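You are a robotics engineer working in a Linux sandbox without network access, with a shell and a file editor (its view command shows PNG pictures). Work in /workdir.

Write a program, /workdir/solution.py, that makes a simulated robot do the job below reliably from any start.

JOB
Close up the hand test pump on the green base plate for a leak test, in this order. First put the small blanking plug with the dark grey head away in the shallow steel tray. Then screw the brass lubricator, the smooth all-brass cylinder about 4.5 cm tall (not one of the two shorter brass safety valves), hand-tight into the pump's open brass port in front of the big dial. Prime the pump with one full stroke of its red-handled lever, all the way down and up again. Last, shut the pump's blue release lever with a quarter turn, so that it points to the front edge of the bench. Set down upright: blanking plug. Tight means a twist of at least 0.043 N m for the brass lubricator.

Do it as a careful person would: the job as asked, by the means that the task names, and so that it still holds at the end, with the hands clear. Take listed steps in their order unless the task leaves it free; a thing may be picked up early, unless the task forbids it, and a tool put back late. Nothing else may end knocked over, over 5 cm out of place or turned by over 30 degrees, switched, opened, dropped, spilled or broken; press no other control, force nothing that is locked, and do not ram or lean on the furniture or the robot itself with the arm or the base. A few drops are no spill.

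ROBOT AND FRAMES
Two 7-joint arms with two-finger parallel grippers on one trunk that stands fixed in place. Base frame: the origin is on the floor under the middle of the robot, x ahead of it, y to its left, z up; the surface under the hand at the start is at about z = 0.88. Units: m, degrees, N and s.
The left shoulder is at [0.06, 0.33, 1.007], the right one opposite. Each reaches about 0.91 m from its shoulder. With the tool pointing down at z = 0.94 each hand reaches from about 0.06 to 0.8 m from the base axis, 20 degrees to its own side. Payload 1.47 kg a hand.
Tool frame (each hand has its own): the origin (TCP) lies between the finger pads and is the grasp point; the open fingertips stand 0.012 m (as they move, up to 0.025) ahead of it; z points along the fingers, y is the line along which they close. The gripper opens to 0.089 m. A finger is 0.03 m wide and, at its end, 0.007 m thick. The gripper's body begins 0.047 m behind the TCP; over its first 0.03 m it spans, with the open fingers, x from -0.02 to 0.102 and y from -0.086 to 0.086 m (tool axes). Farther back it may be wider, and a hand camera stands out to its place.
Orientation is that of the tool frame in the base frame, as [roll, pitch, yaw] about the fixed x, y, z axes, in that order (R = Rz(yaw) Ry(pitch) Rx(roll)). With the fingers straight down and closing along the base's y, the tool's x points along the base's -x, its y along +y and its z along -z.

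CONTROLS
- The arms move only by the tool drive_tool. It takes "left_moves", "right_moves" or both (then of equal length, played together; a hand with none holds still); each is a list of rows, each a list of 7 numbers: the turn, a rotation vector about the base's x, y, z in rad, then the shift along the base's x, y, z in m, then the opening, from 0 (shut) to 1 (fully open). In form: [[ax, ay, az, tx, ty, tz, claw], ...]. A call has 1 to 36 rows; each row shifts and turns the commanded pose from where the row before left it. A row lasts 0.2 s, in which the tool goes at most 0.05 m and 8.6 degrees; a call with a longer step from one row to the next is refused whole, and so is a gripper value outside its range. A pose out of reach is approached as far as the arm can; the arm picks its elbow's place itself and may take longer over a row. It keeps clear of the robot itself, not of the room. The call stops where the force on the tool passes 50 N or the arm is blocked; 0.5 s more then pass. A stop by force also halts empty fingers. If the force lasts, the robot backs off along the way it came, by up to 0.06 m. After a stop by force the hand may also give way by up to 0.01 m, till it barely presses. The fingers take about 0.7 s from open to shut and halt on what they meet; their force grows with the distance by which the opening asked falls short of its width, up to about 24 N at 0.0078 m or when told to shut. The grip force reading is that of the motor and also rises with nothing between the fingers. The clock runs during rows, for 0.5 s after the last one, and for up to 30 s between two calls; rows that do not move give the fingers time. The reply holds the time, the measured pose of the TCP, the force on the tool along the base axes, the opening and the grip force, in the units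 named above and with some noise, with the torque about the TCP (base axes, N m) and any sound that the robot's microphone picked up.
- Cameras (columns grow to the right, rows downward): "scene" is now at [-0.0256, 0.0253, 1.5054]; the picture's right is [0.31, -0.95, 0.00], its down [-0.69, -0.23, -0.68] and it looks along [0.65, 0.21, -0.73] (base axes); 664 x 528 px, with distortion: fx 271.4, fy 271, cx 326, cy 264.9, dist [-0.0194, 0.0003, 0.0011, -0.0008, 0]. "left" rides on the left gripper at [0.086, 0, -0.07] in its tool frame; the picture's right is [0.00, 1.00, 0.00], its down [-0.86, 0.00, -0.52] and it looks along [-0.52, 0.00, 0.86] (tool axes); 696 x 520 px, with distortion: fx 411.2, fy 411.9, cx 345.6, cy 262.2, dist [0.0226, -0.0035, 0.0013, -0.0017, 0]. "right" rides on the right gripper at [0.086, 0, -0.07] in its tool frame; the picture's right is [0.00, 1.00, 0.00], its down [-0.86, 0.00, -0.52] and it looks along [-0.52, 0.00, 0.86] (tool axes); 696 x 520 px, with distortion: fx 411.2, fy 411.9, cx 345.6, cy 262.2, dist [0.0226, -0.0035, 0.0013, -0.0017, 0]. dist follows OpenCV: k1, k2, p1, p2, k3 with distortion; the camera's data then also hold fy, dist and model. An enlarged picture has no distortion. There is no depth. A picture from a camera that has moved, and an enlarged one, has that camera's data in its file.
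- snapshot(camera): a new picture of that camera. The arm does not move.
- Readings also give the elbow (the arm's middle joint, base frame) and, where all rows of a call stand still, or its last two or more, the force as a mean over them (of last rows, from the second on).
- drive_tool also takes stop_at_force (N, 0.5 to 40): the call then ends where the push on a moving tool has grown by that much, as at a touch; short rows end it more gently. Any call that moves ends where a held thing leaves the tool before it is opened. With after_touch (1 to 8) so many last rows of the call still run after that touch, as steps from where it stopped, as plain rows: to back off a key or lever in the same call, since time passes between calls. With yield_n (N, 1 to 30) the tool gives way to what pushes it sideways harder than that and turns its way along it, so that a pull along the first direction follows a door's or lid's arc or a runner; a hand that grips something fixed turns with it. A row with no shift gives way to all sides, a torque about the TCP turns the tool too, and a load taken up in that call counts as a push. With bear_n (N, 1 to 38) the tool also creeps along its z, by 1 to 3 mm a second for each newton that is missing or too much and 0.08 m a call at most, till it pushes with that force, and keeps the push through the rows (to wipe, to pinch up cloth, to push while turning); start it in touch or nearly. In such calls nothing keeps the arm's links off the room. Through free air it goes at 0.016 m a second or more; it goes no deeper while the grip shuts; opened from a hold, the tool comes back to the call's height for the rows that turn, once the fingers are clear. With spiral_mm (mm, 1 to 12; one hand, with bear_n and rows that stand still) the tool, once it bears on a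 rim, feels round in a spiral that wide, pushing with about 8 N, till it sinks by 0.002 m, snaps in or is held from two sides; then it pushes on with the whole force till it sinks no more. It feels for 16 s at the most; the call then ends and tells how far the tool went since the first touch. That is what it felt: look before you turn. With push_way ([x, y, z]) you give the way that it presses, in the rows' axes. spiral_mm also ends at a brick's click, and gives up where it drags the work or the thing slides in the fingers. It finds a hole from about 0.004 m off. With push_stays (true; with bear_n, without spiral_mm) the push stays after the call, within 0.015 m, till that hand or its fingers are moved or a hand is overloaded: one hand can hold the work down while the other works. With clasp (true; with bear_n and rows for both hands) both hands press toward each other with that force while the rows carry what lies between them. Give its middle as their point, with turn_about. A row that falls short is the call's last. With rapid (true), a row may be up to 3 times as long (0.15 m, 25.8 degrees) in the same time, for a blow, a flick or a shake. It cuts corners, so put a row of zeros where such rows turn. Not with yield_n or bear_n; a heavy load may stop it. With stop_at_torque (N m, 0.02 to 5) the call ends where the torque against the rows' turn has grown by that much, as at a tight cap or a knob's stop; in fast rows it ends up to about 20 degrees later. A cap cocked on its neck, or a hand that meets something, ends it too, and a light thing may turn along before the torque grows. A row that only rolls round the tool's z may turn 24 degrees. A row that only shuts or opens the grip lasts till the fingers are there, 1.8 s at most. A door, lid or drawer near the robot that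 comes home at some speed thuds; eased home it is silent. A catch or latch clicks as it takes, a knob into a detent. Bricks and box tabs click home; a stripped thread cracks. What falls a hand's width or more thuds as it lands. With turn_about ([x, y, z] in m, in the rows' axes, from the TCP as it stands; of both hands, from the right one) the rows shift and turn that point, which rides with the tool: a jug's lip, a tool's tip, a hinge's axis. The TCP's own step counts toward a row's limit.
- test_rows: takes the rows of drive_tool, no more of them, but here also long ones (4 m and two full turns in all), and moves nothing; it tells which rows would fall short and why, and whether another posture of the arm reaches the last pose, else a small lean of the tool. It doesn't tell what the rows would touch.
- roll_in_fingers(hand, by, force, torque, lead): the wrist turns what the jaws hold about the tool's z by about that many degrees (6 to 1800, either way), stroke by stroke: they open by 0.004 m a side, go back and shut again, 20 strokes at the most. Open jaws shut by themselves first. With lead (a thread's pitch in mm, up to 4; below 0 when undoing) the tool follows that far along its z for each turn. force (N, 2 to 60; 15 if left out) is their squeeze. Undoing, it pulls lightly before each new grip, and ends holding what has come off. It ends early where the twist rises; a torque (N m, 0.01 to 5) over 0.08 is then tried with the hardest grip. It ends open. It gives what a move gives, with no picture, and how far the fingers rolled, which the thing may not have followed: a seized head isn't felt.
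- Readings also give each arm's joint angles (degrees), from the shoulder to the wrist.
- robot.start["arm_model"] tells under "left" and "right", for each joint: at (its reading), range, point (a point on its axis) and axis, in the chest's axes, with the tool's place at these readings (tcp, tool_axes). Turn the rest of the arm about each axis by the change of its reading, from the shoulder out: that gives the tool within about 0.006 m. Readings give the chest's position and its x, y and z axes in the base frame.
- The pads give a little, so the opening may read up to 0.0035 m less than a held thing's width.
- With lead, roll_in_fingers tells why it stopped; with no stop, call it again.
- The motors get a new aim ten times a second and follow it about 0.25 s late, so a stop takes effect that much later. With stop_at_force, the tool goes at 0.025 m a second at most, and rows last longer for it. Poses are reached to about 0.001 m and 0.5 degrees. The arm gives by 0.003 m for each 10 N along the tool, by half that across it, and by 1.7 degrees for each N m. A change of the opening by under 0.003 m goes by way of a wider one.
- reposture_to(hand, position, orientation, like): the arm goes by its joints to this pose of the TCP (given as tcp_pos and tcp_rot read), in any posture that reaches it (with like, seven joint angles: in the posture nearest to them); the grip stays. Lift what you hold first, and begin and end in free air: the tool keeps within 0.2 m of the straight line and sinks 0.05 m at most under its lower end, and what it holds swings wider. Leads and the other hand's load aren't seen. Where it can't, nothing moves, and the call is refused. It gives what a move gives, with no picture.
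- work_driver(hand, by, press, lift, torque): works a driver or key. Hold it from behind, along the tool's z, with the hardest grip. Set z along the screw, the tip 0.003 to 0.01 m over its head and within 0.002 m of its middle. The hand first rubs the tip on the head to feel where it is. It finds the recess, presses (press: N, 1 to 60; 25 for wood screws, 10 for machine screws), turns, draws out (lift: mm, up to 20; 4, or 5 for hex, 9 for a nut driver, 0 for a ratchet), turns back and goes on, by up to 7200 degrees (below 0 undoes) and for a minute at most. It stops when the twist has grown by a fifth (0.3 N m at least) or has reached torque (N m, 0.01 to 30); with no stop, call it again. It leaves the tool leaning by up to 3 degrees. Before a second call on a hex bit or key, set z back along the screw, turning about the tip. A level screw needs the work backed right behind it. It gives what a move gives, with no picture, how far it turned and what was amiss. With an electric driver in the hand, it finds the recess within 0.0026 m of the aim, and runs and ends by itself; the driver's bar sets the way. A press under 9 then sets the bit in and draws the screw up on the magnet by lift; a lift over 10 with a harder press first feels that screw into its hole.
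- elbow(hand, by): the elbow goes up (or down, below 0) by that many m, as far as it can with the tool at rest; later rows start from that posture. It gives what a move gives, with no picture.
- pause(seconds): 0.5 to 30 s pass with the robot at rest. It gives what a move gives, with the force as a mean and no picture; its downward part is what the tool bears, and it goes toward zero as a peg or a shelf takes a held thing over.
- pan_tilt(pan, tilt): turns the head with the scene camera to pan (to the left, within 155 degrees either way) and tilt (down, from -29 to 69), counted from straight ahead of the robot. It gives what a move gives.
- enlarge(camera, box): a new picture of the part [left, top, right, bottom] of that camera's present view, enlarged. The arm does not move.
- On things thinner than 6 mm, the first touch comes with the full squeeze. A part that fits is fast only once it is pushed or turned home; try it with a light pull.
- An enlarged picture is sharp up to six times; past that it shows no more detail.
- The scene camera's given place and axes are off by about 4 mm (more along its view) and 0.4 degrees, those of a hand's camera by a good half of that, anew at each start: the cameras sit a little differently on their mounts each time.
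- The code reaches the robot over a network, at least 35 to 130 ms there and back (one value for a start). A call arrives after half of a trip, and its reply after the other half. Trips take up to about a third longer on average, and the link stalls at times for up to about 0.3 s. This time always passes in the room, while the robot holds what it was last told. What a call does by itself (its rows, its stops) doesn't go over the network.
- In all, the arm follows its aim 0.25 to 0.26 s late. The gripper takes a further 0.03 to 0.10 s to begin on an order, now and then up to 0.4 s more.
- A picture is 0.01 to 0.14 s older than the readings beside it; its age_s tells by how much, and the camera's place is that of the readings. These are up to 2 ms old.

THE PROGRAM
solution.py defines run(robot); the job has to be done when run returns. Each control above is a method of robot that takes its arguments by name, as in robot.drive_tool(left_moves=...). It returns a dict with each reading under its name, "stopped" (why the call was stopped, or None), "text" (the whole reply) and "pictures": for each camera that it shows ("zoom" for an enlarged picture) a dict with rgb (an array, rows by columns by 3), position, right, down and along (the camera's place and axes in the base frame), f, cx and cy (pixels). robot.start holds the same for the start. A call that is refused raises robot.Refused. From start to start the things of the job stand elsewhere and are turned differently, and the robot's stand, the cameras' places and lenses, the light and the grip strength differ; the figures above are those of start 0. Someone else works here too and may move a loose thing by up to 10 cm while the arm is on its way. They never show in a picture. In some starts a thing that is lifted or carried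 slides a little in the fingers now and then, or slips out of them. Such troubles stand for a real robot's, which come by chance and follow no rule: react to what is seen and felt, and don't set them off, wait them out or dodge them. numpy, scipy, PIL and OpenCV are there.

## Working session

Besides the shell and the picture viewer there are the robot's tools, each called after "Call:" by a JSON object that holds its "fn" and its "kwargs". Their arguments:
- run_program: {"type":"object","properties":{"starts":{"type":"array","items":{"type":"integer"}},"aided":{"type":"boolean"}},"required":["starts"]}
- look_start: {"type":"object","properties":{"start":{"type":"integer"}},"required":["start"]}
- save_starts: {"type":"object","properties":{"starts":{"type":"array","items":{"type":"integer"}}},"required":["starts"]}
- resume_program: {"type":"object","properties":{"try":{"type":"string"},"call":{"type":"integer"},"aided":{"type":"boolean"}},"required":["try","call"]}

Start 0 reads:
t: 0.0
left_tcp_pos: [0.3517, 0.1726, 1.2661]
left_tcp_rot: [180.0, 0.0, -180.0]
left_wrist_force: [0.2, 0.2, 0.3]
left_torque: [0.02, 0.0, 0.0]
left_finger_gap: 0.0888
left_finger_force: 0.0
left_joint angles: [45.0, -15.7, -11.9, 81.4, -3.5, 114.0, -147.8]
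left_elbow: [0.0494, 0.3583, 1.3039]
right_tcp_pos: [0.3007, -0.1106, 1.2662]
right_tcp_rot: [-180.0, 0.0, -180.0]
right_wrist_force: [0.1, 0.3, 0.7]
right_torque: [-0.03, 0.01, 0.0]
right_finger_gap: 0.089
right_finger_force: 0.0
right_joint angles: [40.5, -16.3, 1.3, 82.3, 0.4, 114.0, -138.1]
right_elbow: [0.0334, -0.3493, 1.3013]
chest position: [0.0, -0.0001, 1.007]
chest axes: [[1.0, -0.0002, 0.0], [0.0002, 1.0, 0.0], [0.0, 0.0, 1.0]]
head pan, tilt: [18.3, 47.0]
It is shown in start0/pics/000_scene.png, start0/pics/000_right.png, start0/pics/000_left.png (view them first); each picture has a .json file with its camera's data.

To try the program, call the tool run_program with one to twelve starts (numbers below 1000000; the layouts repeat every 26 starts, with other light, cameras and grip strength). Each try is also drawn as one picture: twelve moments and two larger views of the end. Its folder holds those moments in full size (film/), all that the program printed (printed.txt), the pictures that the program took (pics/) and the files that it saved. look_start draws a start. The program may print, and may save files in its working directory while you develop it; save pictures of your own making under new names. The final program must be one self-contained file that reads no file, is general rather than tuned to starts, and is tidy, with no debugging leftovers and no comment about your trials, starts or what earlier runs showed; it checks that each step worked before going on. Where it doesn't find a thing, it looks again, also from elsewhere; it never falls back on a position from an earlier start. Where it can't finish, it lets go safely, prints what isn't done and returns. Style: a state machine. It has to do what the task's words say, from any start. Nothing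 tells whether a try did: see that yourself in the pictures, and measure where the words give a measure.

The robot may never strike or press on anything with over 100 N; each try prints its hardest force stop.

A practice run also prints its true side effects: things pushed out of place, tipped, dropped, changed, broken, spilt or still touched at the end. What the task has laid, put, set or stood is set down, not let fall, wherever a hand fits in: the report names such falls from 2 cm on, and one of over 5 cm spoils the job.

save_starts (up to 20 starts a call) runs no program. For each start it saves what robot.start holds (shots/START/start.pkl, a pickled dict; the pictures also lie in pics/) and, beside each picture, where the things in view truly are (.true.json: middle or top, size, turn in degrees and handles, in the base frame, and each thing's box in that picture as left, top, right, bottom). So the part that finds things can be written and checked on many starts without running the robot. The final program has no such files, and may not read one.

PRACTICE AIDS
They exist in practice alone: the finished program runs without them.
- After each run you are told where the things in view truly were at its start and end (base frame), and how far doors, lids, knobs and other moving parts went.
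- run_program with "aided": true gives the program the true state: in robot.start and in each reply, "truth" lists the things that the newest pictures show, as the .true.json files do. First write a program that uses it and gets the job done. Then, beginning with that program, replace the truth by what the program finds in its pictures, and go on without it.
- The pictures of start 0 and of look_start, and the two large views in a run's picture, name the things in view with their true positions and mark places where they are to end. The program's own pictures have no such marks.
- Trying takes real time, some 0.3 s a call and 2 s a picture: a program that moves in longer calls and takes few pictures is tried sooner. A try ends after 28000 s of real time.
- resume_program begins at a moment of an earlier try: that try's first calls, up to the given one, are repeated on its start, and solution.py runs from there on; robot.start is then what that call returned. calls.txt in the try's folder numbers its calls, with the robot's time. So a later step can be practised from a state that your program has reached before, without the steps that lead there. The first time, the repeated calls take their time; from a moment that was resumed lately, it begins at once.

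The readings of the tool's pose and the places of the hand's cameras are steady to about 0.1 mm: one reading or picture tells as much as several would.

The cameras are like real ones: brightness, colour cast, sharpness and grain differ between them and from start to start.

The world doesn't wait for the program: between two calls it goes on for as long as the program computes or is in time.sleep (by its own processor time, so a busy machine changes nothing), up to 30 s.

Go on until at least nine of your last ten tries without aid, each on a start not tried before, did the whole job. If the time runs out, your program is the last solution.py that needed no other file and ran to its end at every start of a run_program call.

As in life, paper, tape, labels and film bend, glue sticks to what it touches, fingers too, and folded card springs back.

```bash
cd /workdir && ls -laR . | head -50 && cat start0/pics/*.json; nproc; free -g; python3 --version
```

```text
.:
total 16
drwxr-xr-x  4 agent agent 4096 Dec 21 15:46 .
drwxr-xr-x 22 root  root  4096 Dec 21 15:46 ..
drwxr-xr-x  2 agent agent 4096 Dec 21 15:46 pics
drwxr-xr-x  3 agent agent 4096 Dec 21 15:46 start0

./pics:
total 8
drwxr-xr-x 2 agent agent 4096 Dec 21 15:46 .
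drwxr-xr-x 4 agent agent 4096 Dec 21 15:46 ..

./start0:
total 12
drwxr-xr-x 3 agent agent 4096 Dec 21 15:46 .
drwxr-xr-x 4 agent agent 4096 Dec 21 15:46 ..
drwxr-xr-x 2 agent agent 4096 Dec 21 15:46 pics

./start0/pics:
total 1424
drwxr-xr-x 2 agent agent   4096 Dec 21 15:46 .
drwxr-xr-x 3 agent agent   4096 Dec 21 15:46 ..
-rw-r--r-- 1 agent agent    275 Jan  1  1970 000_left.json
-rw-r--r-- 1 agent agent 491991 Jan  1  1970 000_left.png
-rw-r--r-- 1 agent agent    277 Jan  1  1970 000_right.json
-rw-r--r-- 1 agent agent 467657 Jan  1  1970 000_right.png
-rw-r--r-- 1 agent agent    278 Jan  1  1970 000_scene.json
-rw-r--r-- 1 agent agent 468320 Jan  1  1970 000_scene.png
{"position": [0.266, 0.1723, 1.3372], "right": [-0.0006, 1.0, -0.0008], "down": [0.8561, 0.0009, 0.5167], "along": [0.5167, -0.0004, -0.8561], "f": 411.2, "cx": 345.6, "cy": 262.2, "fy": 411.9, "dist": [0.0226, -0.0035, 0.0013, -0.0017, 0], "model": "radial", "age_s": 0.051}{"position": [0.2144, -0.1112, 1.3367], "right": [-0.0005, 1.0, -0.0006], "down": [0.8564, 0.0007, 0.5165], "along": [0.5165, -0.0003, -0.8564], "f": 411.2, "cx": 345.6, "cy": 262.2, "fy": 411.9, "dist": [0.0226, -0.0035, 0.0013, -0.0017, 0], "model": "radial", "age_s": 0.033}{"position": [-0.0256, 0.0253, 1.5054], "right": [0.3136, -0.9496, 0.0], "down": [-0.6939, -0.2292, -0.6826], "along": [0.6482, 0.2141, -0.7308], "f": 271.4, "cx": 326.0, "cy": 264.9, "fy": 271.0, "dist": [-0.0194, 0.0003, 0.0011, -0.0008, 0], "model": "radial", "age_s": 0.024}2
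               total        used        free      shared  buff/cache   available
Mem:               3           0           3           0           0           3
Swap:              0           0           0
Python 3.13.15
```

View /workdir/start0/pics/000_scene.png

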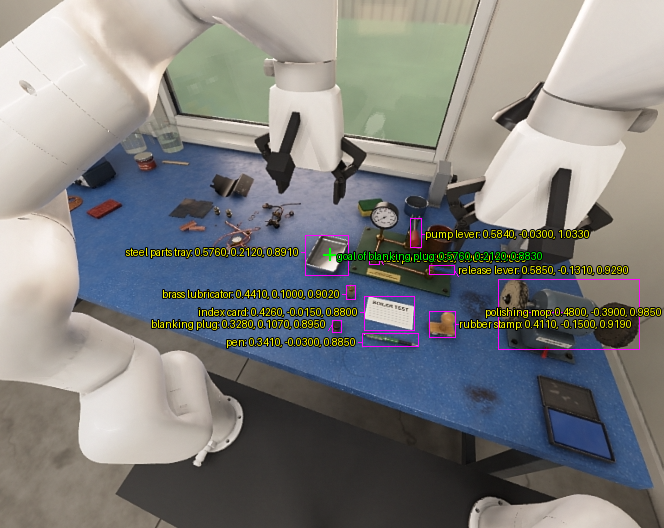

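View /workdir/start0/pics/000_right.png

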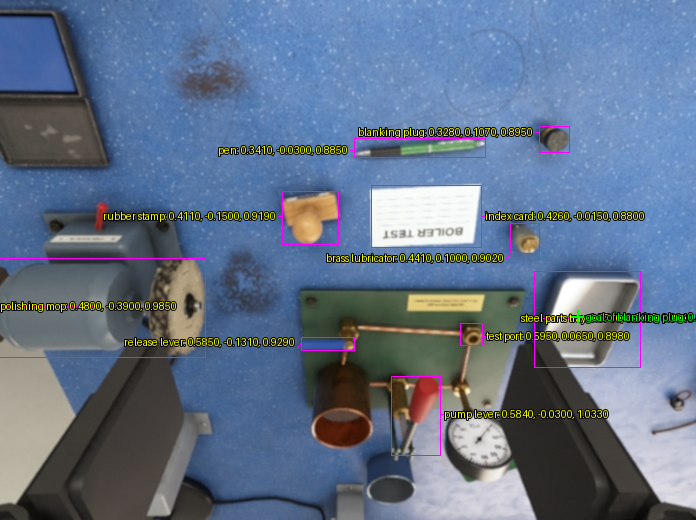

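View /workdir/start0/pics/000_left.png

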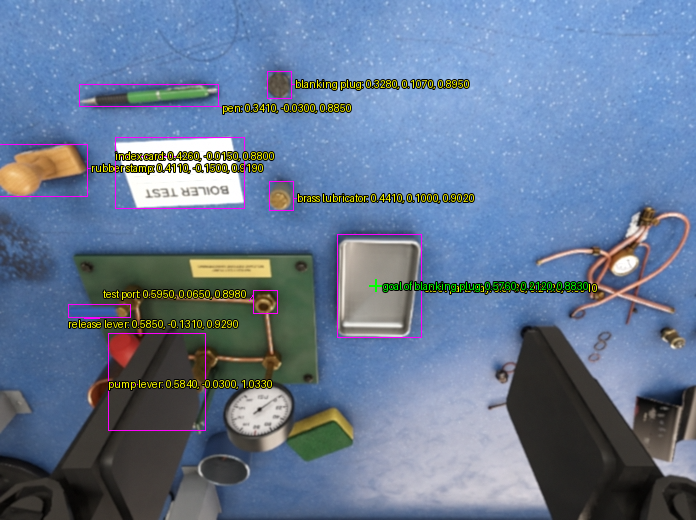

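Call:
{"fn": "save_starts", "kwargs": {"starts": [0,1,2,3,4,5,6,7,8,9,10,11,12]}}

```text
shots/0: start.pkl, pics/000_scene.true.json, pics/000_right.true.json, pics/000_left.true.json
shots/1: start.pkl, pics/000_scene.true.json, pics/000_right.true.json, pics/000_left.true.json
shots/2: start.pkl, pics/000_scene.true.json, pics/000_right.true.json, pics/000_left.true.json
shots/3: start.pkl, pics/000_scene.true.json, pics/000_right.true.json, pics/000_left.true.json
shots/4: start.pkl, pics/000_scene.true.json, pics/000_right.true.json, pics/000_left.true.json
shots/5: start.pkl, pics/000_scene.true.json, pics/000_right.true.json, pics/000_left.true.json
shots/6: start.pkl, pics/000_scene.true.json, pics/000_right.true.json, pics/000_left.true.json
shots/7: start.pkl, pics/000_scene.true.json, pics/000_right.true.json, pics/000_left.true.json
shots/8: start.pkl, pics/000_scene.true.json, pics/000_right.true.json, pics/000_left.true.json
shots/9: start.pkl, pics/000_scene.true.json, pics/000_right.true.json, pics/000_left.true.json
shots/10: start.pkl, pics/000_scene.true.json, pics/000_right.true.json, pics/000_left.true.json
shots/11: start.pkl, pics/000_scene.true.json, pics/000_right.true.json, pics/000_left.true.json
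shots/12: start.pkl, pics/000_scene.true.json, pics/000_right.true.json, pics/000_left.true.json
```

```bash
cd /workdir && ls -R . | head -60; pip list 2>/dev/null
```

```text
.:
pics
shots
start0

./pics:

./shots:
0
1
10
11
12
2
3
4
5
6
7
8
9

./shots/0:
pics
start.pkl

./shots/0/pics:
000_left.json
000_left.png
000_left.true.json
000_right.json
000_right.png
000_right.true.json
000_scene.json
000_scene.png
000_scene.true.json

./shots/1:
pics
start.pkl

./shots/1/pics:
000_left.json
000_left.png
000_left.true.json
000_right.json
000_right.png
000_right.true.json
000_scene.json
000_scene.png
000_scene.true.json

./shots/10:
pics
start.pkl

./shots/10/pics:
000_left.json
000_left.png
000_left.true.json
```

```bash
cd /workdir && cat shots/0/pics/000_scene.true.json; echo; cat shots/0/pics/000_right.true.json; echo; python3 -c "
import pickle
s=pickle.load(open('shots/0/start.pkl','rb'))
for k,v in s.items():
    if k=='pictures':
        for c,p in v.items(): print(c,{a:(b if a!='rgb' else b.shape) for a,b in p.items()})
    else: print(k,':',v)
import cv2,scipy,numpy; print(cv2.__version__,scipy.__version__,numpy.__version__)
"
```

```text
{"time_s": 0.0, "things": [{"name": "blanking plug", "centre": [0.328, 0.107, 0.895], "size": [0.022, 0.022, 0.031], "yaw": -176.0, "tilt": 0, "foot_top_z": [0.88, 0.911], "box": [332, 320, 341, 332]}, {"name": "steel parts tray", "top": [0.576, 0.212, 0.883], "size": [0.084, 0.132], "yaw": -91.0}, {"name": "test port", "centre": [0.595, 0.065, 0.898], "size": [0.03, 0.026, 0.02], "yaw": -90.0, "tilt": 0, "foot_top_z": [0.888, 0.908], "box": [369, 255, 379, 264]}, {"name": "pump lever", "centre": [0.584, -0.03, 1.033], "handles": [[0.555, -0.03, 1.043]], "moves": "turns", "axis": [0.0, -1.0, 0.0], "pivot": [0.729, -0.03, 0.98],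 "now": -0.0, "shut_open": [0.0, 30.0], "box": [410, 218, 421, 247]}, {"name": "release lever", "centre": [0.585, -0.131, 0.929], "handles": [[0.585, -0.147, 0.93]], "moves": "turns", "axis": [0.0, 0.0, 1.0], "pivot": [0.585, -0.105, 0.922], "now": 90.0, "shut_open": [0.0, 90.0], "box": [429, 265, 454, 274]}, {"name": "rubber stamp", "centre": [0.411, -0.15, 0.919], "size": [0.062, 0.032, 0.078], "yaw": -80.0, "tilt": 0, "foot_top_z": [0.88, 0.958], "handles": [[0.411, -0.15, 0.941]], "box": [429, 311, 455, 337]}, {"name": "brass lubricator", "centre": [0.441, 0.1, 0.902], "size": [0.024, 0.024, 0.045], "yaw": -90.0, "tilt": 0, "foot_top_z": [0.88, 0.925], "box": [346, 285, 355, 299]}, {"name": "pen", "centre": [0.341, -0.03, 0.885], "size": [0.142, 0.012, 0.01], "yaw": -85.0, "tilt": 0, "foot_top_z": [0.88, 0.89], "box": [362, 333, 418, 346]}, {"name": "index card", "centre": [0.426, -0.015, 0.88], "size": [0.127, 0.076, 0.0], "yaw": -87.0, "tilt": 0, "foot_top_z": [0.88, 0.88], "box": [364, 296, 414, 330]}, {"name": "polishing mop", "centre": [0.48, -0.39, 0.985], "moves": "turns", "axis": [0.0, -1.0, 0.0], "pivot": [0.48, -0.39, 0.985], "now": 0.0, "shut_open": [0.0, 360.0], "box": [498, 279, 639, 349]}, {"name": "steel parts tray", "centre": [0.576, 0.212, 0.891], "size": [0.15, 0.1, 0.022], "yaw": -1.0, "tilt": 0, "foot_top_z": [0.88, 0.902], "box": [305, 235, 348, 275]}]}
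{"time_s": 0.0, "things": [{"name": "blanking plug", "centre": [0.328, 0.107, 0.895], "size": [0.022, 0.022, 0.031], "yaw": -176.0, "tilt": 0, "foot_top_z": [0.88, 0.911], "box": [539, 126, 569, 152]}, {"name": "steel parts tray", "top": [0.576, 0.212, 0.883], "size": [0.084, 0.132], "yaw": -91.0}, {"name": "test port", "centre": [0.595, 0.065, 0.898], "size": [0.03, 0.026, 0.02], "yaw": -90.0, "tilt": 0, "foot_top_z": [0.888, 0.908], "box": [460, 323, 482, 345]}, {"name": "pump lever", "centre": [0.584, -0.03, 1.033], "handles": [[0.555, -0.03, 1.043]], "moves": "turns", "axis": [0.0, -1.0, 0.0], "pivot": [0.729, -0.03, 0.98], "now": -0.0, "shut_open": [0.0, 30.0], "box": [391, 376, 440, 455]}, {"name": "release lever", "centre": [0.585, -0.131, 0.929], "handles": [[0.585, -0.147, 0.93]], "moves": "turns", "axis": [0.0, 0.0, 1.0], "pivot": [0.585, -0.105, 0.922], "now": 90.0, "shut_open": [0.0, 90.0], "box": [301, 337, 354, 350]}, {"name": "rubber stamp", "centre": [0.411, -0.15, 0.919], "size": [0.062, 0.032, 0.078], "yaw": -80.0, "tilt": 0, "foot_top_z": [0.88, 0.958], "handles": [[0.411, -0.15, 0.941]], "box": [282, 191, 338, 244]}, {"name": "brass lubricator", "centre": [0.441, 0.1, 0.902], "size": [0.024, 0.024, 0.045], "yaw": -90.0, "tilt": 0, "foot_top_z": [0.88, 0.925], "box": [510, 223, 539, 253]}, {"name": "pen", "centre": [0.341, -0.03, 0.885], "size": [0.142, 0.012, 0.01], "yaw": -85.0, "tilt": 0, "foot_top_z": [0.88, 0.89], "box": [354, 138, 485, 157]}, {"name": "index card", "centre": [0.426, -0.015, 0.88], "size": [0.127, 0.076, 0.0], "yaw": -87.0, "tilt": 0, "foot_top_z": [0.88, 0.88], "box": [371, 185, 481, 247]}, {"name": "polishing mop", "centre": [0.48, -0.39, 0.985], "moves": "turns", "axis": [0.0, -1.0, 0.0], "pivot": [0.48, -0.39, 0.985], "now": 0.0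, "shut_open": [0.0, 360.0], "box": [-14, 258, 205, 357]}, {"name": "steel parts tray", "centre": [0.576, 0.212, 0.891], "size": [0.15, 0.1, 0.022], "yaw": -1.0, "tilt": 0, "foot_top_z": [0.88, 0.902], "box": [534, 271, 640, 367]}]}
stopped : None
text : t: 0.0
left_tcp_pos: [0.3517, 0.1726, 1.2661]
left_tcp_rot: [180.0, 0.0, -180.0]
left_wrist_force: [0.2, 0.2, 0.3]
left_torque: [0.02, 0.0, 0.0]
left_finger_gap: 0.0888
left_finger_force: 0.0
left_joint angles: [45.0, -15.7, -11.9, 81.4, -3.5, 114.0, -147.8]
left_elbow: [0.0494, 0.3583, 1.3039]
right_tcp_pos: [0.3007, -0.1106, 1.2662]
right_tcp_rot: [-180.0, 0.0, -180.0]
right_wrist_force: [0.1, 0.3, 0.7]
right_torque: [-0.03, 0.01, 0.0]
right_finger_gap: 0.089
right_finger_force: 0.0
right_joint angles: [40.5, -16.3, 1.3, 82.3, 0.4, 114.0, -138.1]
right_elbow: [0.0334, -0.3493, 1.3013]
chest position: [0.0, -0.0001, 1.007]
chest axes: [[1.0, -0.0002, 0.0], [0.0002, 1.0, 0.0], [0.0, 0.0, 1.0]]
head pan, tilt: [18.3, 47.0]
t : 0.0
left_tcp_pos : [0.3517, 0.1726, 1.2661]
left_tcp_rot : [180.0, 0.0, -180.0]
left_wrist_force : [0.2, 0.2, 0.3]
left_torque : [0.02, 0.0, 0.0]
left_finger_gap : 0.0888
left_finger_force : 0.0
left_joint angles : [45.0, -15.7, -11.9, 81.4, -3.5, 114.0, -147.8]
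left_elbow : [0.0494, 0.3583, 1.3039]
right_tcp_pos : [0.3007, -0.1106, 1.2662]
right_tcp_rot : [-180.0, 0.0, -180.0]
right_wrist_force : [0.1, 0.3, 0.7]
right_torque : [-0.03, 0.01, 0.0]
right_finger_gap : 0.089
right_finger_force : 0.0
right_joint angles : [40.5, -16.3, 1.3, 82.3, 0.4, 114.0, -138.1]
right_elbow : [0.0334, -0.3493, 1.3013]
chest position : [0.0, -0.0001, 1.007]
chest axes : [[1.0, -0.0002, 0.0], [0.0002, 1.0, 0.0], [0.0, 0.0, 1.0]]
head pan, tilt : [18.3, 47.0]
scene {'position': array([-0.0256,  0.0253,  1.5054]), 'right': array([ 0.3136, -0.9496,  0.    ]), 'down': array([-0.6939, -0.2292, -0.6826]), 'along': array([ 0.6482,  0.2141, -0.7308]), 'f': 271.4, 'cx': 326.0, 'cy': 264.9, 'fy': 271.0, 'dist': array([-0.0194,  0.0003,  0.0011, -0.0008,  0.    ]), 'model': 'radial', 'age_s': 0.024, 'rgb': (528, 664, 3)}
right {'position': array([ 0.2144, -0.1112,  1.3367]), 'right': array([-5.e-04,  1.e+00, -6.e-04]), 'down': array([8.564e-01, 7.000e-04, 5.165e-01]), 'along': array([ 5.165e-01, -3.000e-04, -8.564e-01]), 'f': 411.2, 'cx': 345.6, 'cy': 262.2, 'fy': 411.9, 'dist': array([ 0.0226, -0.0035,  0.0013, -0.0017,  0.    ]), 'model': 'radial', 'age_s': 0.033, 'rgb': (520, 696, 3)}
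left {'position': array([0.266 , 0.1723, 1.3372]), 'right': array([-6.e-04,  1.e+00, -8.e-04]), 'down': array([0.8561, 0.0009, 0.5167]), 'along': array([ 5.167e-01, -4.000e-04, -8.561e-01]), 'f': 411.2, 'cx': 345.6, 'cy': 262.2, 'fy': 411.9, 'dist': array([ 0.0226, -0.0035,  0.0013, -0.0017,  0.    ]), 'model': 'radial', 'age_s': 0.051, 'rgb': (520, 696, 3)}
arm_model : {'left': {'at': [45.02, -15.73, -11.87, 81.36, -3.5, 114.01, -147.85], 'range': [[-175.0, 175.0], [-116.0, 118.0], [-175.0, 175.0], [-3.0, 181.0], [-175.0, 175.0], [-95.0, 178.0], [-175.0, 175.0]], 'point': [[0.06, 0.33, 0.0], [0.06, 0.33, 0.0], [0.0039, 0.3862, 0.282], [0.0465, 0.3588, 0.296], [0.2872, 0.213, 0.506], [0.2872, 0.213, 0.506], [0.3515, 0.1726, 0.409]], 'axis': [[0.0, 0.0, -1.0], [0.7074, 0.7069, 0.0], [0.1916, -0.1917, -0.9626], [0.5523, 0.8318, -0.0557], [-0.7733, 0.4863, -0.4068], [0.5323, 0.8466, 0.0], [0.0, 0.0, 1.0]], 'slides': [False, False, False, False, False, False, False], 'tcp': [0.3515, 0.1726, 0.2592], 'tool_axes': [[-1.0, 0.0002, 0.0], [0.0002, 1.0, 0.0], [0.0, 0.0, -1.0]]}, 'right': {'at': [40.51, -16.28, 1.29, 82.31, 0.4, 113.98, -138.07], 'range': [[-175.0, 175.0], [-116.0, 118.0], [-175.0, 175.0], [-3.0, 181.0], [-175.0, 175.0], [-95.0, 178.0], [-175.0, 175.0]], 'point': [[0.06, -0.33, 0.0], [0.06, -0.33, 0.0], [-0.0025, -0.3834, 0.2812], [0.0351, -0.3497, 0.296], [0.2442, -0.1613, 0.5059], [0.2442, -0.1613, 0.5059], [0.3007, -0.1106, 0.4089]], 'axis': [[0.0, 0.0, 1.0], [-0.6496, 0.7603, 0.0], [-0.2132, -0.1821, 0.9599], [-0.6659, 0.7461, -0.0063], [0.68, 0.6103, 0.4063], [-0.668, 0.7442, 0.0], [-0.0001, -0.0001, -1.0]], 'slides': [False, False, False, False, False, False, False], 'tcp': [0.3007, -0.1106, 0.2591], 'tool_axes': [[-1.0, 0.0003, 0.0001], [0.0003, 1.0, -0.0001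], [-0.0001, -0.0001, -1.0]]}}
4.12.0 1.16.1 2.3.5
```

Call:
{"fn": "save_starts", "kwargs": {"starts": [13,14,15,16,17,18,19,20,21,22,23,24,25]}}

```text
shots/13: start.pkl, pics/000_scene.true.json, pics/000_right.true.json, pics/000_left.true.json
shots/14: start.pkl, pics/000_scene.true.json, pics/000_right.true.json, pics/000_left.true.json
shots/15: start.pkl, pics/000_scene.true.json, pics/000_right.true.json, pics/000_left.true.json
shots/16: start.pkl, pics/000_scene.true.json, pics/000_right.true.json, pics/000_left.true.json
shots/17: start.pkl, pics/000_scene.true.json, pics/000_right.true.json, pics/000_left.true.json
shots/18: start.pkl, pics/000_scene.true.json, pics/000_right.true.json, pics/000_left.true.json
shots/19: start.pkl, pics/000_scene.true.json, pics/000_right.true.json, pics/000_left.true.json
shots/20: start.pkl, pics/000_scene.true.json, pics/000_right.true.json, pics/000_left.true.json
shots/21: start.pkl, pics/000_scene.true.json, pics/000_right.true.json, pics/000_left.true.json
shots/22: start.pkl, pics/000_scene.true.json, pics/000_right.true.json, pics/000_left.true.json
shots/23: start.pkl, pics/000_scene.true.json, pics/000_right.true.json, pics/000_left.true.json
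shots/24: start.pkl, pics/000_scene.true.json, pics/000_right.true.json, pics/000_left.true.json
shots/25: start.pkl, pics/000_scene.true.json, pics/000_right.true.json, pics/000_left.true.json
```

```bash
cd /workdir && mkdir -p dev view && cat > dev/summ.py <<'E'
import json,pickle,glob
for s in range(26):
    th={}
    for c in ['scene','left','right']:
        for t in json.load(open(f'shots/{s}/pics/000_{c}.true.json'))['things']:
            th.setdefault(t['name']+('_top' if 'top' in t else ''),t)
    st=pickle.load(open(f'shots/{s}/start.pkl','rb'))
    print(s, st['left_tcp_pos'],st['right_tcp_pos'],st['head pan, tilt'],st['chest position'])
    for k,t in sorted(th.items()):
        if k.endswith('_top'): continue
        if 'pivot' in t: print('    ',k,t['centre'],'h',t.get('handles'),'piv',t['pivot'],t['axis'],t['now'],t['shut_open'])
        else: print('    ',k,t.get('centre'),t.get('size'),t.get('yaw'),t.get('tilt'),t.get('foot_top_z'))
E
python3 dev/summ.py | grep -v -e 'pen ' -e 'index card'
```

```text
0 [0.3517, 0.1726, 1.2661] [0.3007, -0.1106, 1.2662] [18.3, 47.0] [0.0, -0.0001, 1.007]
     blanking plug [0.328, 0.107, 0.895] [0.022, 0.022, 0.031] -176.0 0 [0.88, 0.911]
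     brass lubricator [0.441, 0.1, 0.902] [0.024, 0.024, 0.045] -90.0 0 [0.88, 0.925]
     polishing mop [0.48, -0.39, 0.985] h None piv [0.48, -0.39, 0.985] [0.0, -1.0, 0.0] 0.0 [0.0, 360.0]
     pump lever [0.584, -0.03, 1.033] h [[0.555, -0.03, 1.043]] piv [0.729, -0.03, 0.98] [0.0, -1.0, 0.0] -0.0 [0.0, 30.0]
     release lever [0.585, -0.131, 0.929] h [[0.585, -0.147, 0.93]] piv [0.585, -0.105, 0.922] [0.0, 0.0, 1.0] 90.0 [0.0, 90.0]
     rubber stamp [0.411, -0.15, 0.919] [0.062, 0.032, 0.078] -80.0 0 [0.88, 0.958]
     steel parts tray [0.576, 0.212, 0.891] [0.15, 0.1, 0.022] -1.0 0 [0.88, 0.902]
     test port [0.595, 0.065, 0.898] [0.03, 0.026, 0.02] -90.0 0 [0.888, 0.908]
1 [0.3069, 0.0921, 1.2662] [0.349, -0.1775, 1.2664] [10.3, 49.0] [0.0001, 0.0001, 1.0068]
     blanking plug [0.449, 0.241, 0.895] [0.022, 0.022, 0.031] -25.0 0 [0.88, 0.911]
     brass lubricator [0.495, 0.05, 0.902] [0.024, 0.024, 0.045] -90.0 0 [0.88, 0.925]
     polisher switch [0.412, -0.433, 0.908] h [[0.405, -0.43, 0.908]] piv [0.427, -0.44, 0.908] [0.0, 0.0, 1.0] 0.0 [0.0, 50.0]
     polishing mop [0.48, -0.44, 0.985] h None piv [0.48, -0.44, 0.985] [0.0, -1.0, 0.0] 0.0 [0.0, 360.0]
     pump lever [0.584, -0.08, 1.033] h [[0.555, -0.08, 1.043]] piv [0.729, -0.08, 0.98] [0.0, -1.0, 0.0] -0.0 [0.0, 30.0]
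     release lever [0.585, -0.181, 0.929] h [[0.585, -0.197, 0.93]] piv [0.585, -0.155, 0.922] [0.0, 0.0, 1.0] 90.0 [0.0, 90.0]
     rubber stamp [0.465, -0.2, 0.919] [0.062, 0.032, 0.078] -80.0 0 [0.88, 0.958]
     test port [0.595, 0.015, 0.898] [0.03, 0.026, 0.02] -90.0 0 [0.888, 0.908]
2 [0.2878, 0.1406, 1.3195] [0.297, -0.1199, 1.266] [13.5, 47.7] [0.0, -0.0002, 1.0068]
     blanking plug [0.242, 0.4, 0.895] [0.022, 0.022, 0.031] 144.0 0 [0.88, 0.911]
     brass lubricator [0.4, 0.139, 0.902] [0.024, 0.024, 0.045] -90.0 0 [0.88, 0.925]
     pump lever [0.584, -0.08, 1.033] h [[0.555, -0.08, 1.043]] piv [0.729, -0.08, 0.98] [0.0, -1.0, 0.0] -0.0 [0.0, 30.0]
     release lever [0.585, -0.181, 0.929] h [[0.585, -0.197, 0.93]] piv [0.585, -0.155, 0.922] [0.0, 0.0, 1.0] 90.0 [0.0, 90.0]
     rubber stamp [0.37, -0.111, 0.919] [0.062, 0.032, 0.078] -80.0 0 [0.88, 0.958]
     test port [0.595, 0.015, 0.898] [0.03, 0.026, 0.02] -90.0 0 [0.888, 0.908]
3 [0.2925, 0.1307, 1.3176] [0.2856, -0.1455, 1.2937] [20.9, 45.2] [0.0002, -0.0, 1.0071]
     blanking plug [0.182, 0.433, 0.895] [0.022, 0.022, 0.031] 52.0 0 [0.88, 0.911]
     brass lubricator [0.35, 0.167, 0.902] [0.024, 0.024, 0.045] -90.0 0 [0.88, 0.925]
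     pump lever [0.534, -0.08, 1.033] h [[0.505, -0.08, 1.043]] piv [0.679, -0.08, 0.98] [0.0, -1.0, 0.0] -0.0 [0.0, 30.0]
     release lever [0.535, -0.181, 0.929] h [[0.535, -0.197, 0.93]] piv [0.535, -0.155, 0.922] [0.0, 0.0, 1.0] 90.0 [0.0, 90.0]
     rubber stamp [0.32, -0.083, 0.919] [0.062, 0.032, 0.078] -80.0 0 [0.88, 0.958]
     test port [0.545, 0.015, 0.898] [0.03, 0.026, 0.02] -90.0 0 [0.888, 0.908]
4 [0.2981, 0.1172, 1.2662] [0.3042, -0.1009, 1.2919] [14.4, 47.0] [0.0, 0.0001, 1.007]
     blanking plug [0.371, 0.318, 0.895] [0.022, 0.022, 0.031] 62.0 0 [0.88, 0.911]
     brass lubricator [0.486, 0.05, 0.902] [0.024, 0.024, 0.045] -90.0 0 [0.88, 0.925]
     pump lever [0.584, -0.08, 1.033] h [[0.555, -0.08, 1.043]] piv [0.729, -0.08, 0.98] [0.0, -1.0, 0.0] -0.0 [0.0, 30.0]
     release lever [0.585, -0.181, 0.929] h [[0.585, -0.197, 0.93]] piv [0.585, -0.155, 0.922] [0.0, 0.0, 1.0] 90.0 [0.0, 90.0]
     rubber stamp [0.456, -0.2, 0.919] [0.062, 0.032, 0.078] -80.0 0 [0.88, 0.958]
     test port [0.595, 0.015, 0.898] [0.03, 0.026, 0.02] -90.0 0 [0.888, 0.908]
5 [0.329, 0.2117, 1.2662] [0.2974, -0.1177, 1.2661] [13.3, 51.6] [0.0001, -0.0002, 1.007]
     blanking plug [0.407, 0.501, 0.895] [0.022, 0.022, 0.031] -39.0 0 [0.88, 0.911]
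     brass lubricator [0.4, 0.228, 0.902] [0.024, 0.024, 0.045] -90.0 0 [0.88, 0.925]
     polishing mop [0.48, -0.39, 0.985] h None piv [0.48, -0.39, 0.985] [0.0, -1.0, 0.0] 0.0 [0.0, 360.0]
     pump lever [0.584, -0.03, 1.033] h [[0.555, -0.03, 1.043]] piv [0.729, -0.03, 0.98] [0.0, -1.0, 0.0] -0.0 [0.0, 30.0]
     release lever [0.585, -0.131, 0.929] h [[0.585, -0.147, 0.93]] piv [0.585, -0.105, 0.922] [0.0, 0.0, 1.0] 90.0 [0.0, 90.0]
     rubber stamp [0.37, -0.022, 0.919] [0.062, 0.032, 0.078] -80.0 0 [0.88, 0.958]
     test port [0.595, 0.065, 0.898] [0.03, 0.026, 0.02] -90.0 0 [0.888, 0.908]
6 [0.3103, 0.0794, 1.2662] [0.2875, -0.1416, 1.2931] [0.5, 52.5] [-0.0001, -0.0001, 1.0071]
     blanking plug [0.394, 0.108, 0.895] [0.022, 0.022, 0.031] 61.0 0 [0.88, 0.911]
     brass lubricator [0.35, 0.096, 0.902] [0.024, 0.024, 0.045] -90.0 0 [0.88, 0.925]
     gauge needle [0.64, 0.023, 0.984] h None piv [0.64, 0.015, 0.992] [1.0, 0.0, 0.0] -0.0 [0.0, 272.0]
     pump lever [0.534, -0.08, 1.033] h [[0.505, -0.08, 1.043]] piv [0.679, -0.08, 0.98] [0.0, -1.0, 0.0] -0.0 [0.0, 30.0]
     release lever [0.535, -0.181, 0.929] h [[0.535, -0.197, 0.93]] piv [0.535, -0.155, 0.922] [0.0, 0.0, 1.0] 90.0 [0.0, 90.0]
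     rubber stamp [0.32, -0.154, 0.919] [0.062, 0.032, 0.078] -80.0 0 [0.88, 0.958]
     steel parts tray [0.272, 0.251, 0.891] [0.15, 0.1, 0.022] 70.0 0 [0.88, 0.902]
     test port [0.545, 0.015, 0.898] [0.03, 0.026, 0.02] -90.0 0 [0.888, 0.908]
7 [0.3166, 0.0495, 1.2663] [0.3295, -0.2118, 1.2661] [-3.6, 52.7] [0.0002, -0.0001, 1.0071]
     blanking plug [0.244, 0.133, 0.895] [0.022, 0.022, 0.031] 59.0 0 [0.88, 0.911]
     brass lubricator [0.448, 0.0, 0.902] [0.024, 0.024, 0.045] -90.0 0 [0.88, 0.925]
     polishing mop [0.48, -0.49, 0.985] h None piv [0.48, -0.49, 0.985] [0.0, -1.0, 0.0] 0.0 [0.0, 360.0]
     pump lever [0.584, -0.13, 1.033] h [[0.555, -0.13, 1.043]] piv [0.729, -0.13, 0.98] [0.0, -1.0, 0.0] -0.0 [0.0, 30.0]
     release lever [0.585, -0.231, 0.929] h [[0.585, -0.247, 0.93]] piv [0.585, -0.205, 0.922] [0.0, 0.0, 1.0] 90.0 [0.0, 90.0]
     rubber stamp [0.418, -0.25, 0.919] [0.062, 0.032, 0.078] -80.0 0 [0.88, 0.958]
     test port [0.595, -0.035, 0.898] [0.03, 0.026, 0.02] -90.0 0 [0.888, 0.908]
8 [0.3113, 0.0757, 1.2661] [0.2661, -0.1785, 1.3206] [-0.4, 53.2] [0.0, 0.0001, 1.0069]
     blanking plug [0.316, 0.197, 0.895] [0.022, 0.022, 0.031] -179.0 0 [0.88, 0.911]
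     brass lubricator [0.482, 0.0, 0.902] [0.024, 0.024, 0.045] -90.0 0 [0.88, 0.925]
     pump lever [0.584, -0.13, 1.033] h [[0.555, -0.13, 1.043]] piv [0.729, -0.13, 0.98] [0.0, -1.0, 0.0] -0.0 [0.0, 30.0]
     release lever [0.585, -0.231, 0.929] h [[0.585, -0.247, 0.93]] piv [0.585, -0.205, 0.922] [0.0, 0.0, 1.0] 90.0 [0.0, 90.0]
     steel parts tray [0.491, 0.156, 0.891] [0.15, 0.1, 0.022] -60.0 0 [0.88, 0.902]
     test port [0.595, -0.035, 0.898] [0.03, 0.026, 0.02] -90.0 0 [0.888, 0.908]
9 [0.2918, 0.132, 1.308] [0.3389, -0.1963, 1.2662] [-8.7, 48.9] [-0.0001, -0.0, 1.007]
     blanking plug [0.302, 0.267, 0.895] [0.022, 0.022, 0.031] 119.0 0 [0.88, 0.911]
     brass lubricator [0.461, 0.05, 0.902] [0.024, 0.024, 0.045] -90.0 0 [0.88, 0.925]
     polisher switch [0.412, -0.433, 0.908] h [[0.405, -0.43, 0.908]] piv [0.427, -0.44, 0.908] [0.0, 0.0, 1.0] 0.0 [0.0, 50.0]
     polishing mop [0.48, -0.44, 0.985] h None piv [0.48, -0.44, 0.985] [0.0, -1.0, 0.0] 0.0 [0.0, 360.0]
     pump lever [0.584, -0.08, 1.033] h [[0.555, -0.08, 1.043]] piv [0.729, -0.08, 0.98] [0.0, -1.0, 0.0] -0.0 [0.0, 30.0]
     release lever [0.585, -0.181, 0.929] h [[0.585, -0.197, 0.93]] piv [0.585, -0.155, 0.922] [0.0, 0.0, 1.0] 90.0 [0.0, 90.0]
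     rubber stamp [0.431, -0.2, 0.919] [0.062, 0.032, 0.078] -80.0 0 [0.88, 0.958]
     test port [0.595, 0.015, 0.898] [0.03, 0.026, 0.02] -90.0 0 [0.888, 0.908]
10 [0.3047, 0.0987, 1.2661] [0.2946, -0.126, 1.3133] [-13.1, 54.9] [-0.0001, 0.0, 1.0069]
     blanking plug [0.16, 0.085, 0.895] [0.022, 0.022, 0.031] -11.0 0 [0.88, 0.911]
     brass lubricator [0.279, 0.05, 0.902] [0.024, 0.024, 0.045] -90.0 0 [0.88, 0.925]
     gauge needle [0.64, 0.023, 0.984] h None piv [0.64, 0.015, 0.992] [1.0, 0.0, 0.0] -0.0 [0.0, 272.0]
     pump lever [0.534, -0.08, 1.033] h [[0.505, -0.08, 1.043]] piv [0.679, -0.08, 0.98] [0.0, -1.0, 0.0] -0.0 [0.0, 30.0]
     release lever [0.535, -0.181, 0.929] h [[0.535, -0.197, 0.93]] piv [0.535, -0.155, 0.922] [0.0, 0.0, 1.0] 90.0 [0.0, 90.0]
     rubber stamp [0.249, -0.2, 0.919] [0.062, 0.032, 0.078] -80.0 0 [0.88, 0.958]
     test port [0.545, 0.015, 0.898] [0.03, 0.026, 0.02] -90.0 0 [0.888, 0.908]
11 [0.3074, 0.09, 1.2659] [0.3469, -0.1819, 1.266] [6.5, 44.0] [-0.0, 0.0001, 1.007]
     blanking plug [0.258, 0.16, 0.895] [0.022, 0.022, 0.031] 92.0 0 [0.88, 0.911]
     brass lubricator [0.422, 0.05, 0.902] [0.024, 0.024, 0.045] -90.0 0 [0.88, 0.925]
     gauge needle [0.64, 0.023, 0.984] h None piv [0.64, 0.015, 0.992] [1.0, 0.0, 0.0] -0.0 [0.0, 272.0]
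     polisher switch [0.362, -0.433, 0.908] h [[0.355, -0.43, 0.908]] piv [0.377, -0.44, 0.908] [0.0, 0.0, 1.0] 0.0 [0.0, 50.0]
     polishing mop [0.43, -0.44, 0.985] h None piv [0.43, -0.44, 0.985] [0.0, -1.0, 0.0] 0.0 [0.0, 360.0]
     pump lever [0.534, -0.08, 1.033] h [[0.505, -0.08, 1.043]] piv [0.679, -0.08, 0.98] [0.0, -1.0, 0.0] -0.0 [0.0, 30.0]
     pump ram [0.645, -0.08, 0.96] None None None None
     release lever [0.535, -0.181, 0.929] h [[0.535, -0.197, 0.93]] piv [0.535, -0.155, 0.922] [0.0, 0.0, 1.0] 90.0 [0.0, 90.0]
     rubber stamp [0.392, -0.2, 0.919] [0.062, 0.032, 0.078] -80.0 0 [0.88, 0.958]
     test port [0.545, 0.015, 0.898] [0.03, 0.026, 0.02] -90.0 0 [0.888, 0.908]
12 [0.3015, 0.1081, 1.3032] [0.3068, -0.0923, 1.2874] [15.7, 46.7] [0.0002, 0.0, 1.007]
     blanking plug [0.216, 0.389, 0.895] [0.022, 0.022, 0.031] -54.0 0 [0.88, 0.911]
     brass lubricator [0.4, 0.144, 0.902] [0.024, 0.024, 0.045] -90.0 0 [0.88, 0.925]
     pump lever [0.584, -0.08, 1.033] h [[0.555, -0.08, 1.043]] piv [0.729, -0.08, 0.98] [0.0, -1.0, 0.0] -0.0 [0.0, 30.0]
     release lever [0.585, -0.181, 0.929] h [[0.585, -0.197, 0.93]] piv [0.585, -0.155, 0.922] [0.0, 0.0, 1.0] 90.0 [0.0, 90.0]
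     rubber stamp [0.37, -0.106, 0.919] [0.062, 0.032, 0.078] -80.0 0 [0.88, 0.958]
     test port [0.595, 0.015, 0.898] [0.03, 0.026, 0.02] -90.0 0 [0.888, 0.908]
13 [0.3034, 0.1025, 1.266] [0.2989, -0.1156, 1.2661] [-7.1, 43.6] [-0.0001, -0.0, 1.0072]
     blanking plug [0.326, 0.244, 0.895] [0.022, 0.022, 0.031] 52.0 0 [0.88, 0.911]
     brass lubricator [0.488, 0.05, 0.902] [0.024, 0.024, 0.045] -90.0 0 [0.88, 0.925]
     pump lever [0.584, -0.08, 1.033] h [[0.555, -0.08, 1.043]] piv [0.729, -0.08, 0.98] [0.0, -1.0, 0.0] -0.0 [0.0, 30.0]
     release lever [0.585, -0.181, 0.929] h [[0.585, -0.197, 0.93]] piv [0.585, -0.155, 0.922] [0.0, 0.0, 1.0] 90.0 [0.0, 90.0]
     rubber stamp [0.458, -0.2, 0.919] [0.062, 0.032, 0.078] -80.0 0 [0.88, 0.958]
     steel parts tray [0.502, 0.231, 0.891] [0.15, 0.1, 0.022] 54.0 0 [0.88, 0.902]
     test port [0.595, 0.015, 0.898] [0.03, 0.026, 0.02] -90.0 0 [0.888, 0.908]
14 [0.3037, 0.1019, 1.2661] [0.2965, -0.1212, 1.2663] [-1.7, 45.1] [0.0002, 0.0001, 1.0071]
     blanking plug [0.317, 0.28, 0.895] [0.022, 0.022, 0.031] 12.0 0 [0.88, 0.911]
     brass lubricator [0.486, 0.05, 0.902] [0.024, 0.024, 0.045] -90.0 0 [0.88, 0.925]
     pump lever [0.584, -0.08, 1.033] h [[0.555, -0.08, 1.043]] piv [0.729, -0.08, 0.98] [0.0, -1.0, 0.0] -0.0 [0.0, 30.0]
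     release lever [0.585, -0.181, 0.929] h [[0.585, -0.197, 0.93]] piv [0.585, -0.155, 0.922] [0.0, 0.0, 1.0] 90.0 [0.0, 90.0]
     rubber stamp [0.456, -0.2, 0.919] [0.062, 0.032, 0.078] -80.0 0 [0.88, 0.958]
     test port [0.595, 0.015, 0.898] [0.03, 0.026, 0.02] -90.0 0 [0.888, 0.908]
15 [0.2992, 0.1145, 1.266] [0.288, -0.14, 1.2874] [6.8, 50.6] [0.0001, -0.0, 1.0069]
     blanking plug [0.269, 0.33, 0.895] [0.022, 0.022, 0.031] -58.0 0 [0.88, 0.911]
     brass lubricator [0.396, 0.0, 0.902] [0.024, 0.024, 0.045] -90.0 0 [0.88, 0.925]
     pump lever [0.534, -0.13, 1.033] h [[0.505, -0.13, 1.043]] piv [0.679, -0.13, 0.98] [0.0, -1.0, 0.0] -0.0 [0.0, 30.0]
     release lever [0.535, -0.231, 0.929] h [[0.535, -0.247, 0.93]] piv [0.535, -0.205, 0.922] [0.0, 0.0, 1.0] 90.0 [0.0, 90.0]
     rubber stamp [0.366, -0.25, 0.919] [0.062, 0.032, 0.078] -80.0 0 [0.88, 0.958]
     test port [0.545, -0.035, 0.898] [0.03, 0.026, 0.02] -90.0 0 [0.888, 0.908]
16 [0.337, 0.1994, 1.2662] [0.3097, -0.0819, 1.3012] [20.7, 41.6] [-0.0, 0.0, 1.0071]
     blanking plug [0.352, 0.542, 0.895] [0.022, 0.022, 0.031] -64.0 0 [0.88, 0.911]
     brass lubricator [0.35, 0.185, 0.902] [0.024, 0.024, 0.045] -90.0 0 [0.88, 0.925]
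     gauge needle [0.639, 0.023, 0.984] h None piv [0.639, 0.015, 0.992] [1.0, 0.0, 0.0] -0.0 [0.0, 272.0]
     pump lever [0.534, -0.08, 1.033] h [[0.505, -0.08, 1.043]] piv [0.679, -0.08, 0.98] [0.0, -1.0, 0.0] -0.0 [0.0, 30.0]
     release lever [0.535, -0.181, 0.929] h [[0.535, -0.197, 0.93]] piv [0.535, -0.155, 0.922] [0.0, 0.0, 1.0] 90.0 [0.0, 90.0]
     rubber stamp [0.32, -0.065, 0.919] [0.062, 0.032, 0.078] -80.0 0 [0.88, 0.958]
     test port [0.545, 0.015, 0.898] [0.03, 0.026, 0.02] -90.0 0 [0.888, 0.908]
17 [0.2942, 0.1264, 1.2663] [0.2978, -0.1178, 1.2989] [13.8, 50.8] [0.0002, 0.0, 1.007]
     blanking plug [0.372, 0.525, 0.895] [0.022, 0.022, 0.031] -57.0 0 [0.88, 0.911]
     brass lubricator [0.4, 0.149, 0.902] [0.024, 0.024, 0.045] -90.0 0 [0.88, 0.925]
     pump lever [0.584, -0.08, 1.033] h [[0.555, -0.08, 1.043]] piv [0.729, -0.08, 0.98] [0.0, -1.0, 0.0] -0.0 [0.0, 30.0]
     release lever [0.585, -0.181, 0.929] h [[0.585, -0.197, 0.93]] piv [0.585, -0.155, 0.922] [0.0, 0.0, 1.0] 90.0 [0.0, 90.0]
     rubber stamp [0.37, -0.101, 0.919] [0.062, 0.032, 0.078] -80.0 0 [0.88, 0.958]
     test port [0.595, 0.015, 0.898] [0.03, 0.026, 0.02] -90.0 0 [0.888, 0.908]
18 [0.2707, 0.1715, 1.2663] [0.3073, -0.0907, 1.2662] [8.4, 51.8] [-0.0002, 0.0001, 1.007]
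     blanking plug [0.221, 0.29, 0.895] [0.022, 0.022, 0.031] -113.0 0 [0.88, 0.911]
     brass lubricator [0.4, 0.146, 0.902] [0.024, 0.024, 0.045] -90.0 0 [0.88, 0.925]
     polishing mop [0.48, -0.39, 0.985] h None piv [0.48, -0.39, 0.985] [0.0, -1.0, 0.0] 0.0 [0.0, 360.0]
     pump lever [0.584, -0.03, 1.033] h [[0.555, -0.03, 1.043]] piv [0.729, -0.03, 0.98] [0.0, -1.0, 0.0] -0.0 [0.0, 30.0]
     release lever [0.585, -0.131, 0.929] h [[0.585, -0.147, 0.93]] piv [0.585, -0.105, 0.922] [0.0, 0.0, 1.0] 90.0 [0.0, 90.0]
     rubber stamp [0.37, -0.104, 0.919] [0.062, 0.032, 0.078] -80.0 0 [0.88, 0.958]
     test port [0.595, 0.065, 0.898] [0.03, 0.026, 0.02] -90.0 0 [0.888, 0.908]
19 [0.3139, 0.065, 1.2662] [0.3535, -0.169, 1.2663] [-1.8, 46.1] [-0.0, 0.0001, 1.0069]
     blanking plug [0.265, 0.168, 0.895] [0.022, 0.022, 0.031] 58.0 0 [0.88, 0.911]
     brass lubricator [0.463, 0.0, 0.902] [0.024, 0.024, 0.045] -90.0 0 [0.88, 0.925]
     polishing mop [0.48, -0.49, 0.985] h None piv [0.48, -0.49, 0.985] [0.0, -1.0, 0.0] 0.0 [0.0, 360.0]
     pump lever [0.584, -0.13, 1.033] h [[0.555, -0.13, 1.043]] piv [0.729, -0.13, 0.98] [0.0, -1.0, 0.0] -0.0 [0.0, 30.0]
     release lever [0.585, -0.231, 0.929] h [[0.585, -0.247, 0.93]] piv [0.585, -0.205, 0.922] [0.0, 0.0, 1.0] 90.0 [0.0, 90.0]
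     rubber stamp [0.433, -0.25, 0.919] [0.062, 0.032, 0.078] -80.0 0 [0.88, 0.958]
     test port [0.595, -0.035, 0.898] [0.03, 0.026, 0.02] -90.0 0 [0.888, 0.908]
20 [0.3518, 0.1716, 1.266] [0.3017, -0.1077, 1.2662] [13.2, 48.4] [-0.0001, 0.0, 1.007]
     blanking plug [0.266, 0.467, 0.895] [0.022, 0.022, 0.031] -62.0 0 [0.88, 0.911]
     brass lubricator [0.35, 0.097, 0.902] [0.024, 0.024, 0.045] -90.0 0 [0.88, 0.925]
     gauge needle [0.64, 0.023, 0.984] h None piv [0.64, 0.015, 0.992] [1.0, 0.0, 0.0] -0.0 [0.0, 272.0]
     pump lever [0.534, -0.08, 1.033] h [[0.505, -0.08, 1.043]] piv [0.679, -0.08, 0.98] [0.0, -1.0, 0.0] -0.0 [0.0, 30.0]
     release lever [0.535, -0.181, 0.929] h [[0.535, -0.197, 0.93]] piv [0.535, -0.155, 0.922] [0.0, 0.0, 1.0] 90.0 [0.0, 90.0]
     rubber stamp [0.32, -0.153, 0.919] [0.062, 0.032, 0.078] -80.0 0 [0.88, 0.958]
     steel parts tray [0.566, 0.257, 0.891] [0.15, 0.1, 0.022] -35.0 0 [0.88, 0.902]
     test port [0.545, 0.015, 0.898] [0.03, 0.026, 0.02] -90.0 0 [0.888, 0.908]
21 [0.3055, 0.0966, 1.2663] [0.304, -0.1016, 1.2661] [17.6, 46.4] [-0.0001, -0.0, 1.007]
     blanking plug [0.314, 0.368, 0.895] [0.022, 0.022, 0.031] 91.0 0 [0.88, 0.911]
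     brass lubricator [0.386, 0.05, 0.902] [0.024, 0.024, 0.045] -90.0 0 [0.88, 0.925]
     gauge needle [0.64, 0.023, 0.984] h None piv [0.64, 0.015, 0.992] [1.0, 0.0, 0.0] -0.0 [0.0, 272.0]
     pump lever [0.534, -0.08, 1.033] h [[0.505, -0.08, 1.043]] piv [0.679, -0.08, 0.98] [0.0, -1.0, 0.0] -0.0 [0.0, 30.0]
     release lever [0.535, -0.181, 0.929] h [[0.535, -0.197, 0.93]] piv [0.535, -0.155, 0.922] [0.0, 0.0, 1.0] 90.0 [0.0, 90.0]
     rubber stamp [0.356, -0.2, 0.919] [0.062, 0.032, 0.078] -80.0 0 [0.88, 0.958]
     test port [0.545, 0.015, 0.898] [0.03, 0.026, 0.02] -90.0 0 [0.888, 0.908]
22 [0.3151, 0.0586, 1.2914] [0.2557, -0.1927, 1.3061] [-6.3, 40.1] [-0.0001, -0.0001, 1.007]
     blanking plug [0.393, 0.134, 0.895] [0.022, 0.022, 0.031] 41.0 0 [0.88, 0.911]
     brass lubricator [0.443, 0.0, 0.902] [0.024, 0.024, 0.045] -90.0 0 [0.88, 0.925]
     pump lever [0.584, -0.13, 1.033] h [[0.555, -0.13, 1.043]] piv [0.729, -0.13, 0.98] [0.0, -1.0, 0.0] -0.0 [0.0, 30.0]
     release lever [0.585, -0.231, 0.929] h [[0.585, -0.247, 0.93]] piv [0.585, -0.205, 0.922] [0.0, 0.0, 1.0] 90.0 [0.0, 90.0]
     rubber stamp [0.413, -0.25, 0.919] [0.062, 0.032, 0.078] -80.0 0 [0.88, 0.958]
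     test port [0.595, -0.035, 0.898] [0.03, 0.026, 0.02] -90.0 0 [0.888, 0.908]
23 [0.3044, 0.1004, 1.2661] [0.2734, -0.167, 1.3212] [-2.8, 43.4] [0.0001, 0.0001, 1.0071]
     blanking plug [0.35, 0.265, 0.895] [0.022, 0.022, 0.031] 171.0 0 [0.88, 0.911]
     brass lubricator [0.4, 0.137, 0.902] [0.024, 0.024, 0.045] -90.0 0 [0.88, 0.925]
     pump lever [0.584, -0.13, 1.033] h [[0.555, -0.13, 1.043]] piv [0.729, -0.13, 0.98] [0.0, -1.0, 0.0] -0.0 [0.0, 30.0]
     release lever [0.585, -0.231, 0.929] h [[0.585, -0.247, 0.93]] piv [0.585, -0.205, 0.922] [0.0, 0.0, 1.0] 90.0 [0.0, 90.0]
     rubber stamp [0.37, -0.113, 0.919] [0.062, 0.032, 0.078] -80.0 0 [0.88, 0.958]
     test port [0.595, -0.035, 0.898] [0.03, 0.026, 0.02] -90.0 0 [0.888, 0.908]
24 [0.297, 0.1201, 1.2894] [0.3004, -0.1113, 1.266] [10.2, 53.8] [0.0002, 0.0001, 1.007]
     blanking plug [0.212, 0.431, 0.895] [0.022, 0.022, 0.031] 149.0 0 [0.88, 0.911]
     brass lubricator [0.4, 0.201, 0.902] [0.024, 0.024, 0.045] -90.0 0 [0.88, 0.925]
     pump lever [0.584, -0.08, 1.033] h [[0.555, -0.08, 1.043]] piv [0.729, -0.08, 0.98] [0.0, -1.0, 0.0] -0.0 [0.0, 30.0]
     release lever [0.585, -0.181, 0.929] h [[0.585, -0.197, 0.93]] piv [0.585, -0.155, 0.922] [0.0, 0.0, 1.0] 90.0 [0.0, 90.0]
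     rubber stamp [0.37, -0.049, 0.919] [0.062, 0.032, 0.078] -80.0 0 [0.88, 0.958]
     test port [0.595, 0.015, 0.898] [0.03, 0.026, 0.02] -90.0 0 [0.888, 0.908]
25 [0.3004, 0.1114, 1.2662] [0.3035, -0.1031, 1.2662] [23.1, 46.7] [0.0001, -0.0001, 1.007]
     blanking plug [0.374, 0.446, 0.895] [0.022, 0.022, 0.031] 96.0 0 [0.88, 0.911]
     brass lubricator [0.4, 0.182, 0.902] [0.024, 0.024, 0.045] -90.0 0 [0.88, 0.925]
     pump lever [0.584, -0.08, 1.033] h [[0.555, -0.08, 1.043]] piv [0.729, -0.08, 0.98] [0.0, -1.0, 0.0] -0.0 [0.0, 30.0]
     release lever [0.585, -0.181, 0.929] h [[0.585, -0.197, 0.93]] piv [0.585, -0.155, 0.922] [0.0, 0.0, 1.0] 90.0 [0.0, 90.0]
     rubber stamp [0.37, -0.068, 0.919] [0.062, 0.032, 0.078] -80.0 0 [0.88, 0.958]
     steel parts tray [0.502, 0.211, 0.891] [0.15, 0.1, 0.022] -98.0 0 [0.88, 0.902]
     test port [0.595, 0.015, 0.898] [0.03, 0.026, 0.02] -90.0 0 [0.888, 0.908]
```

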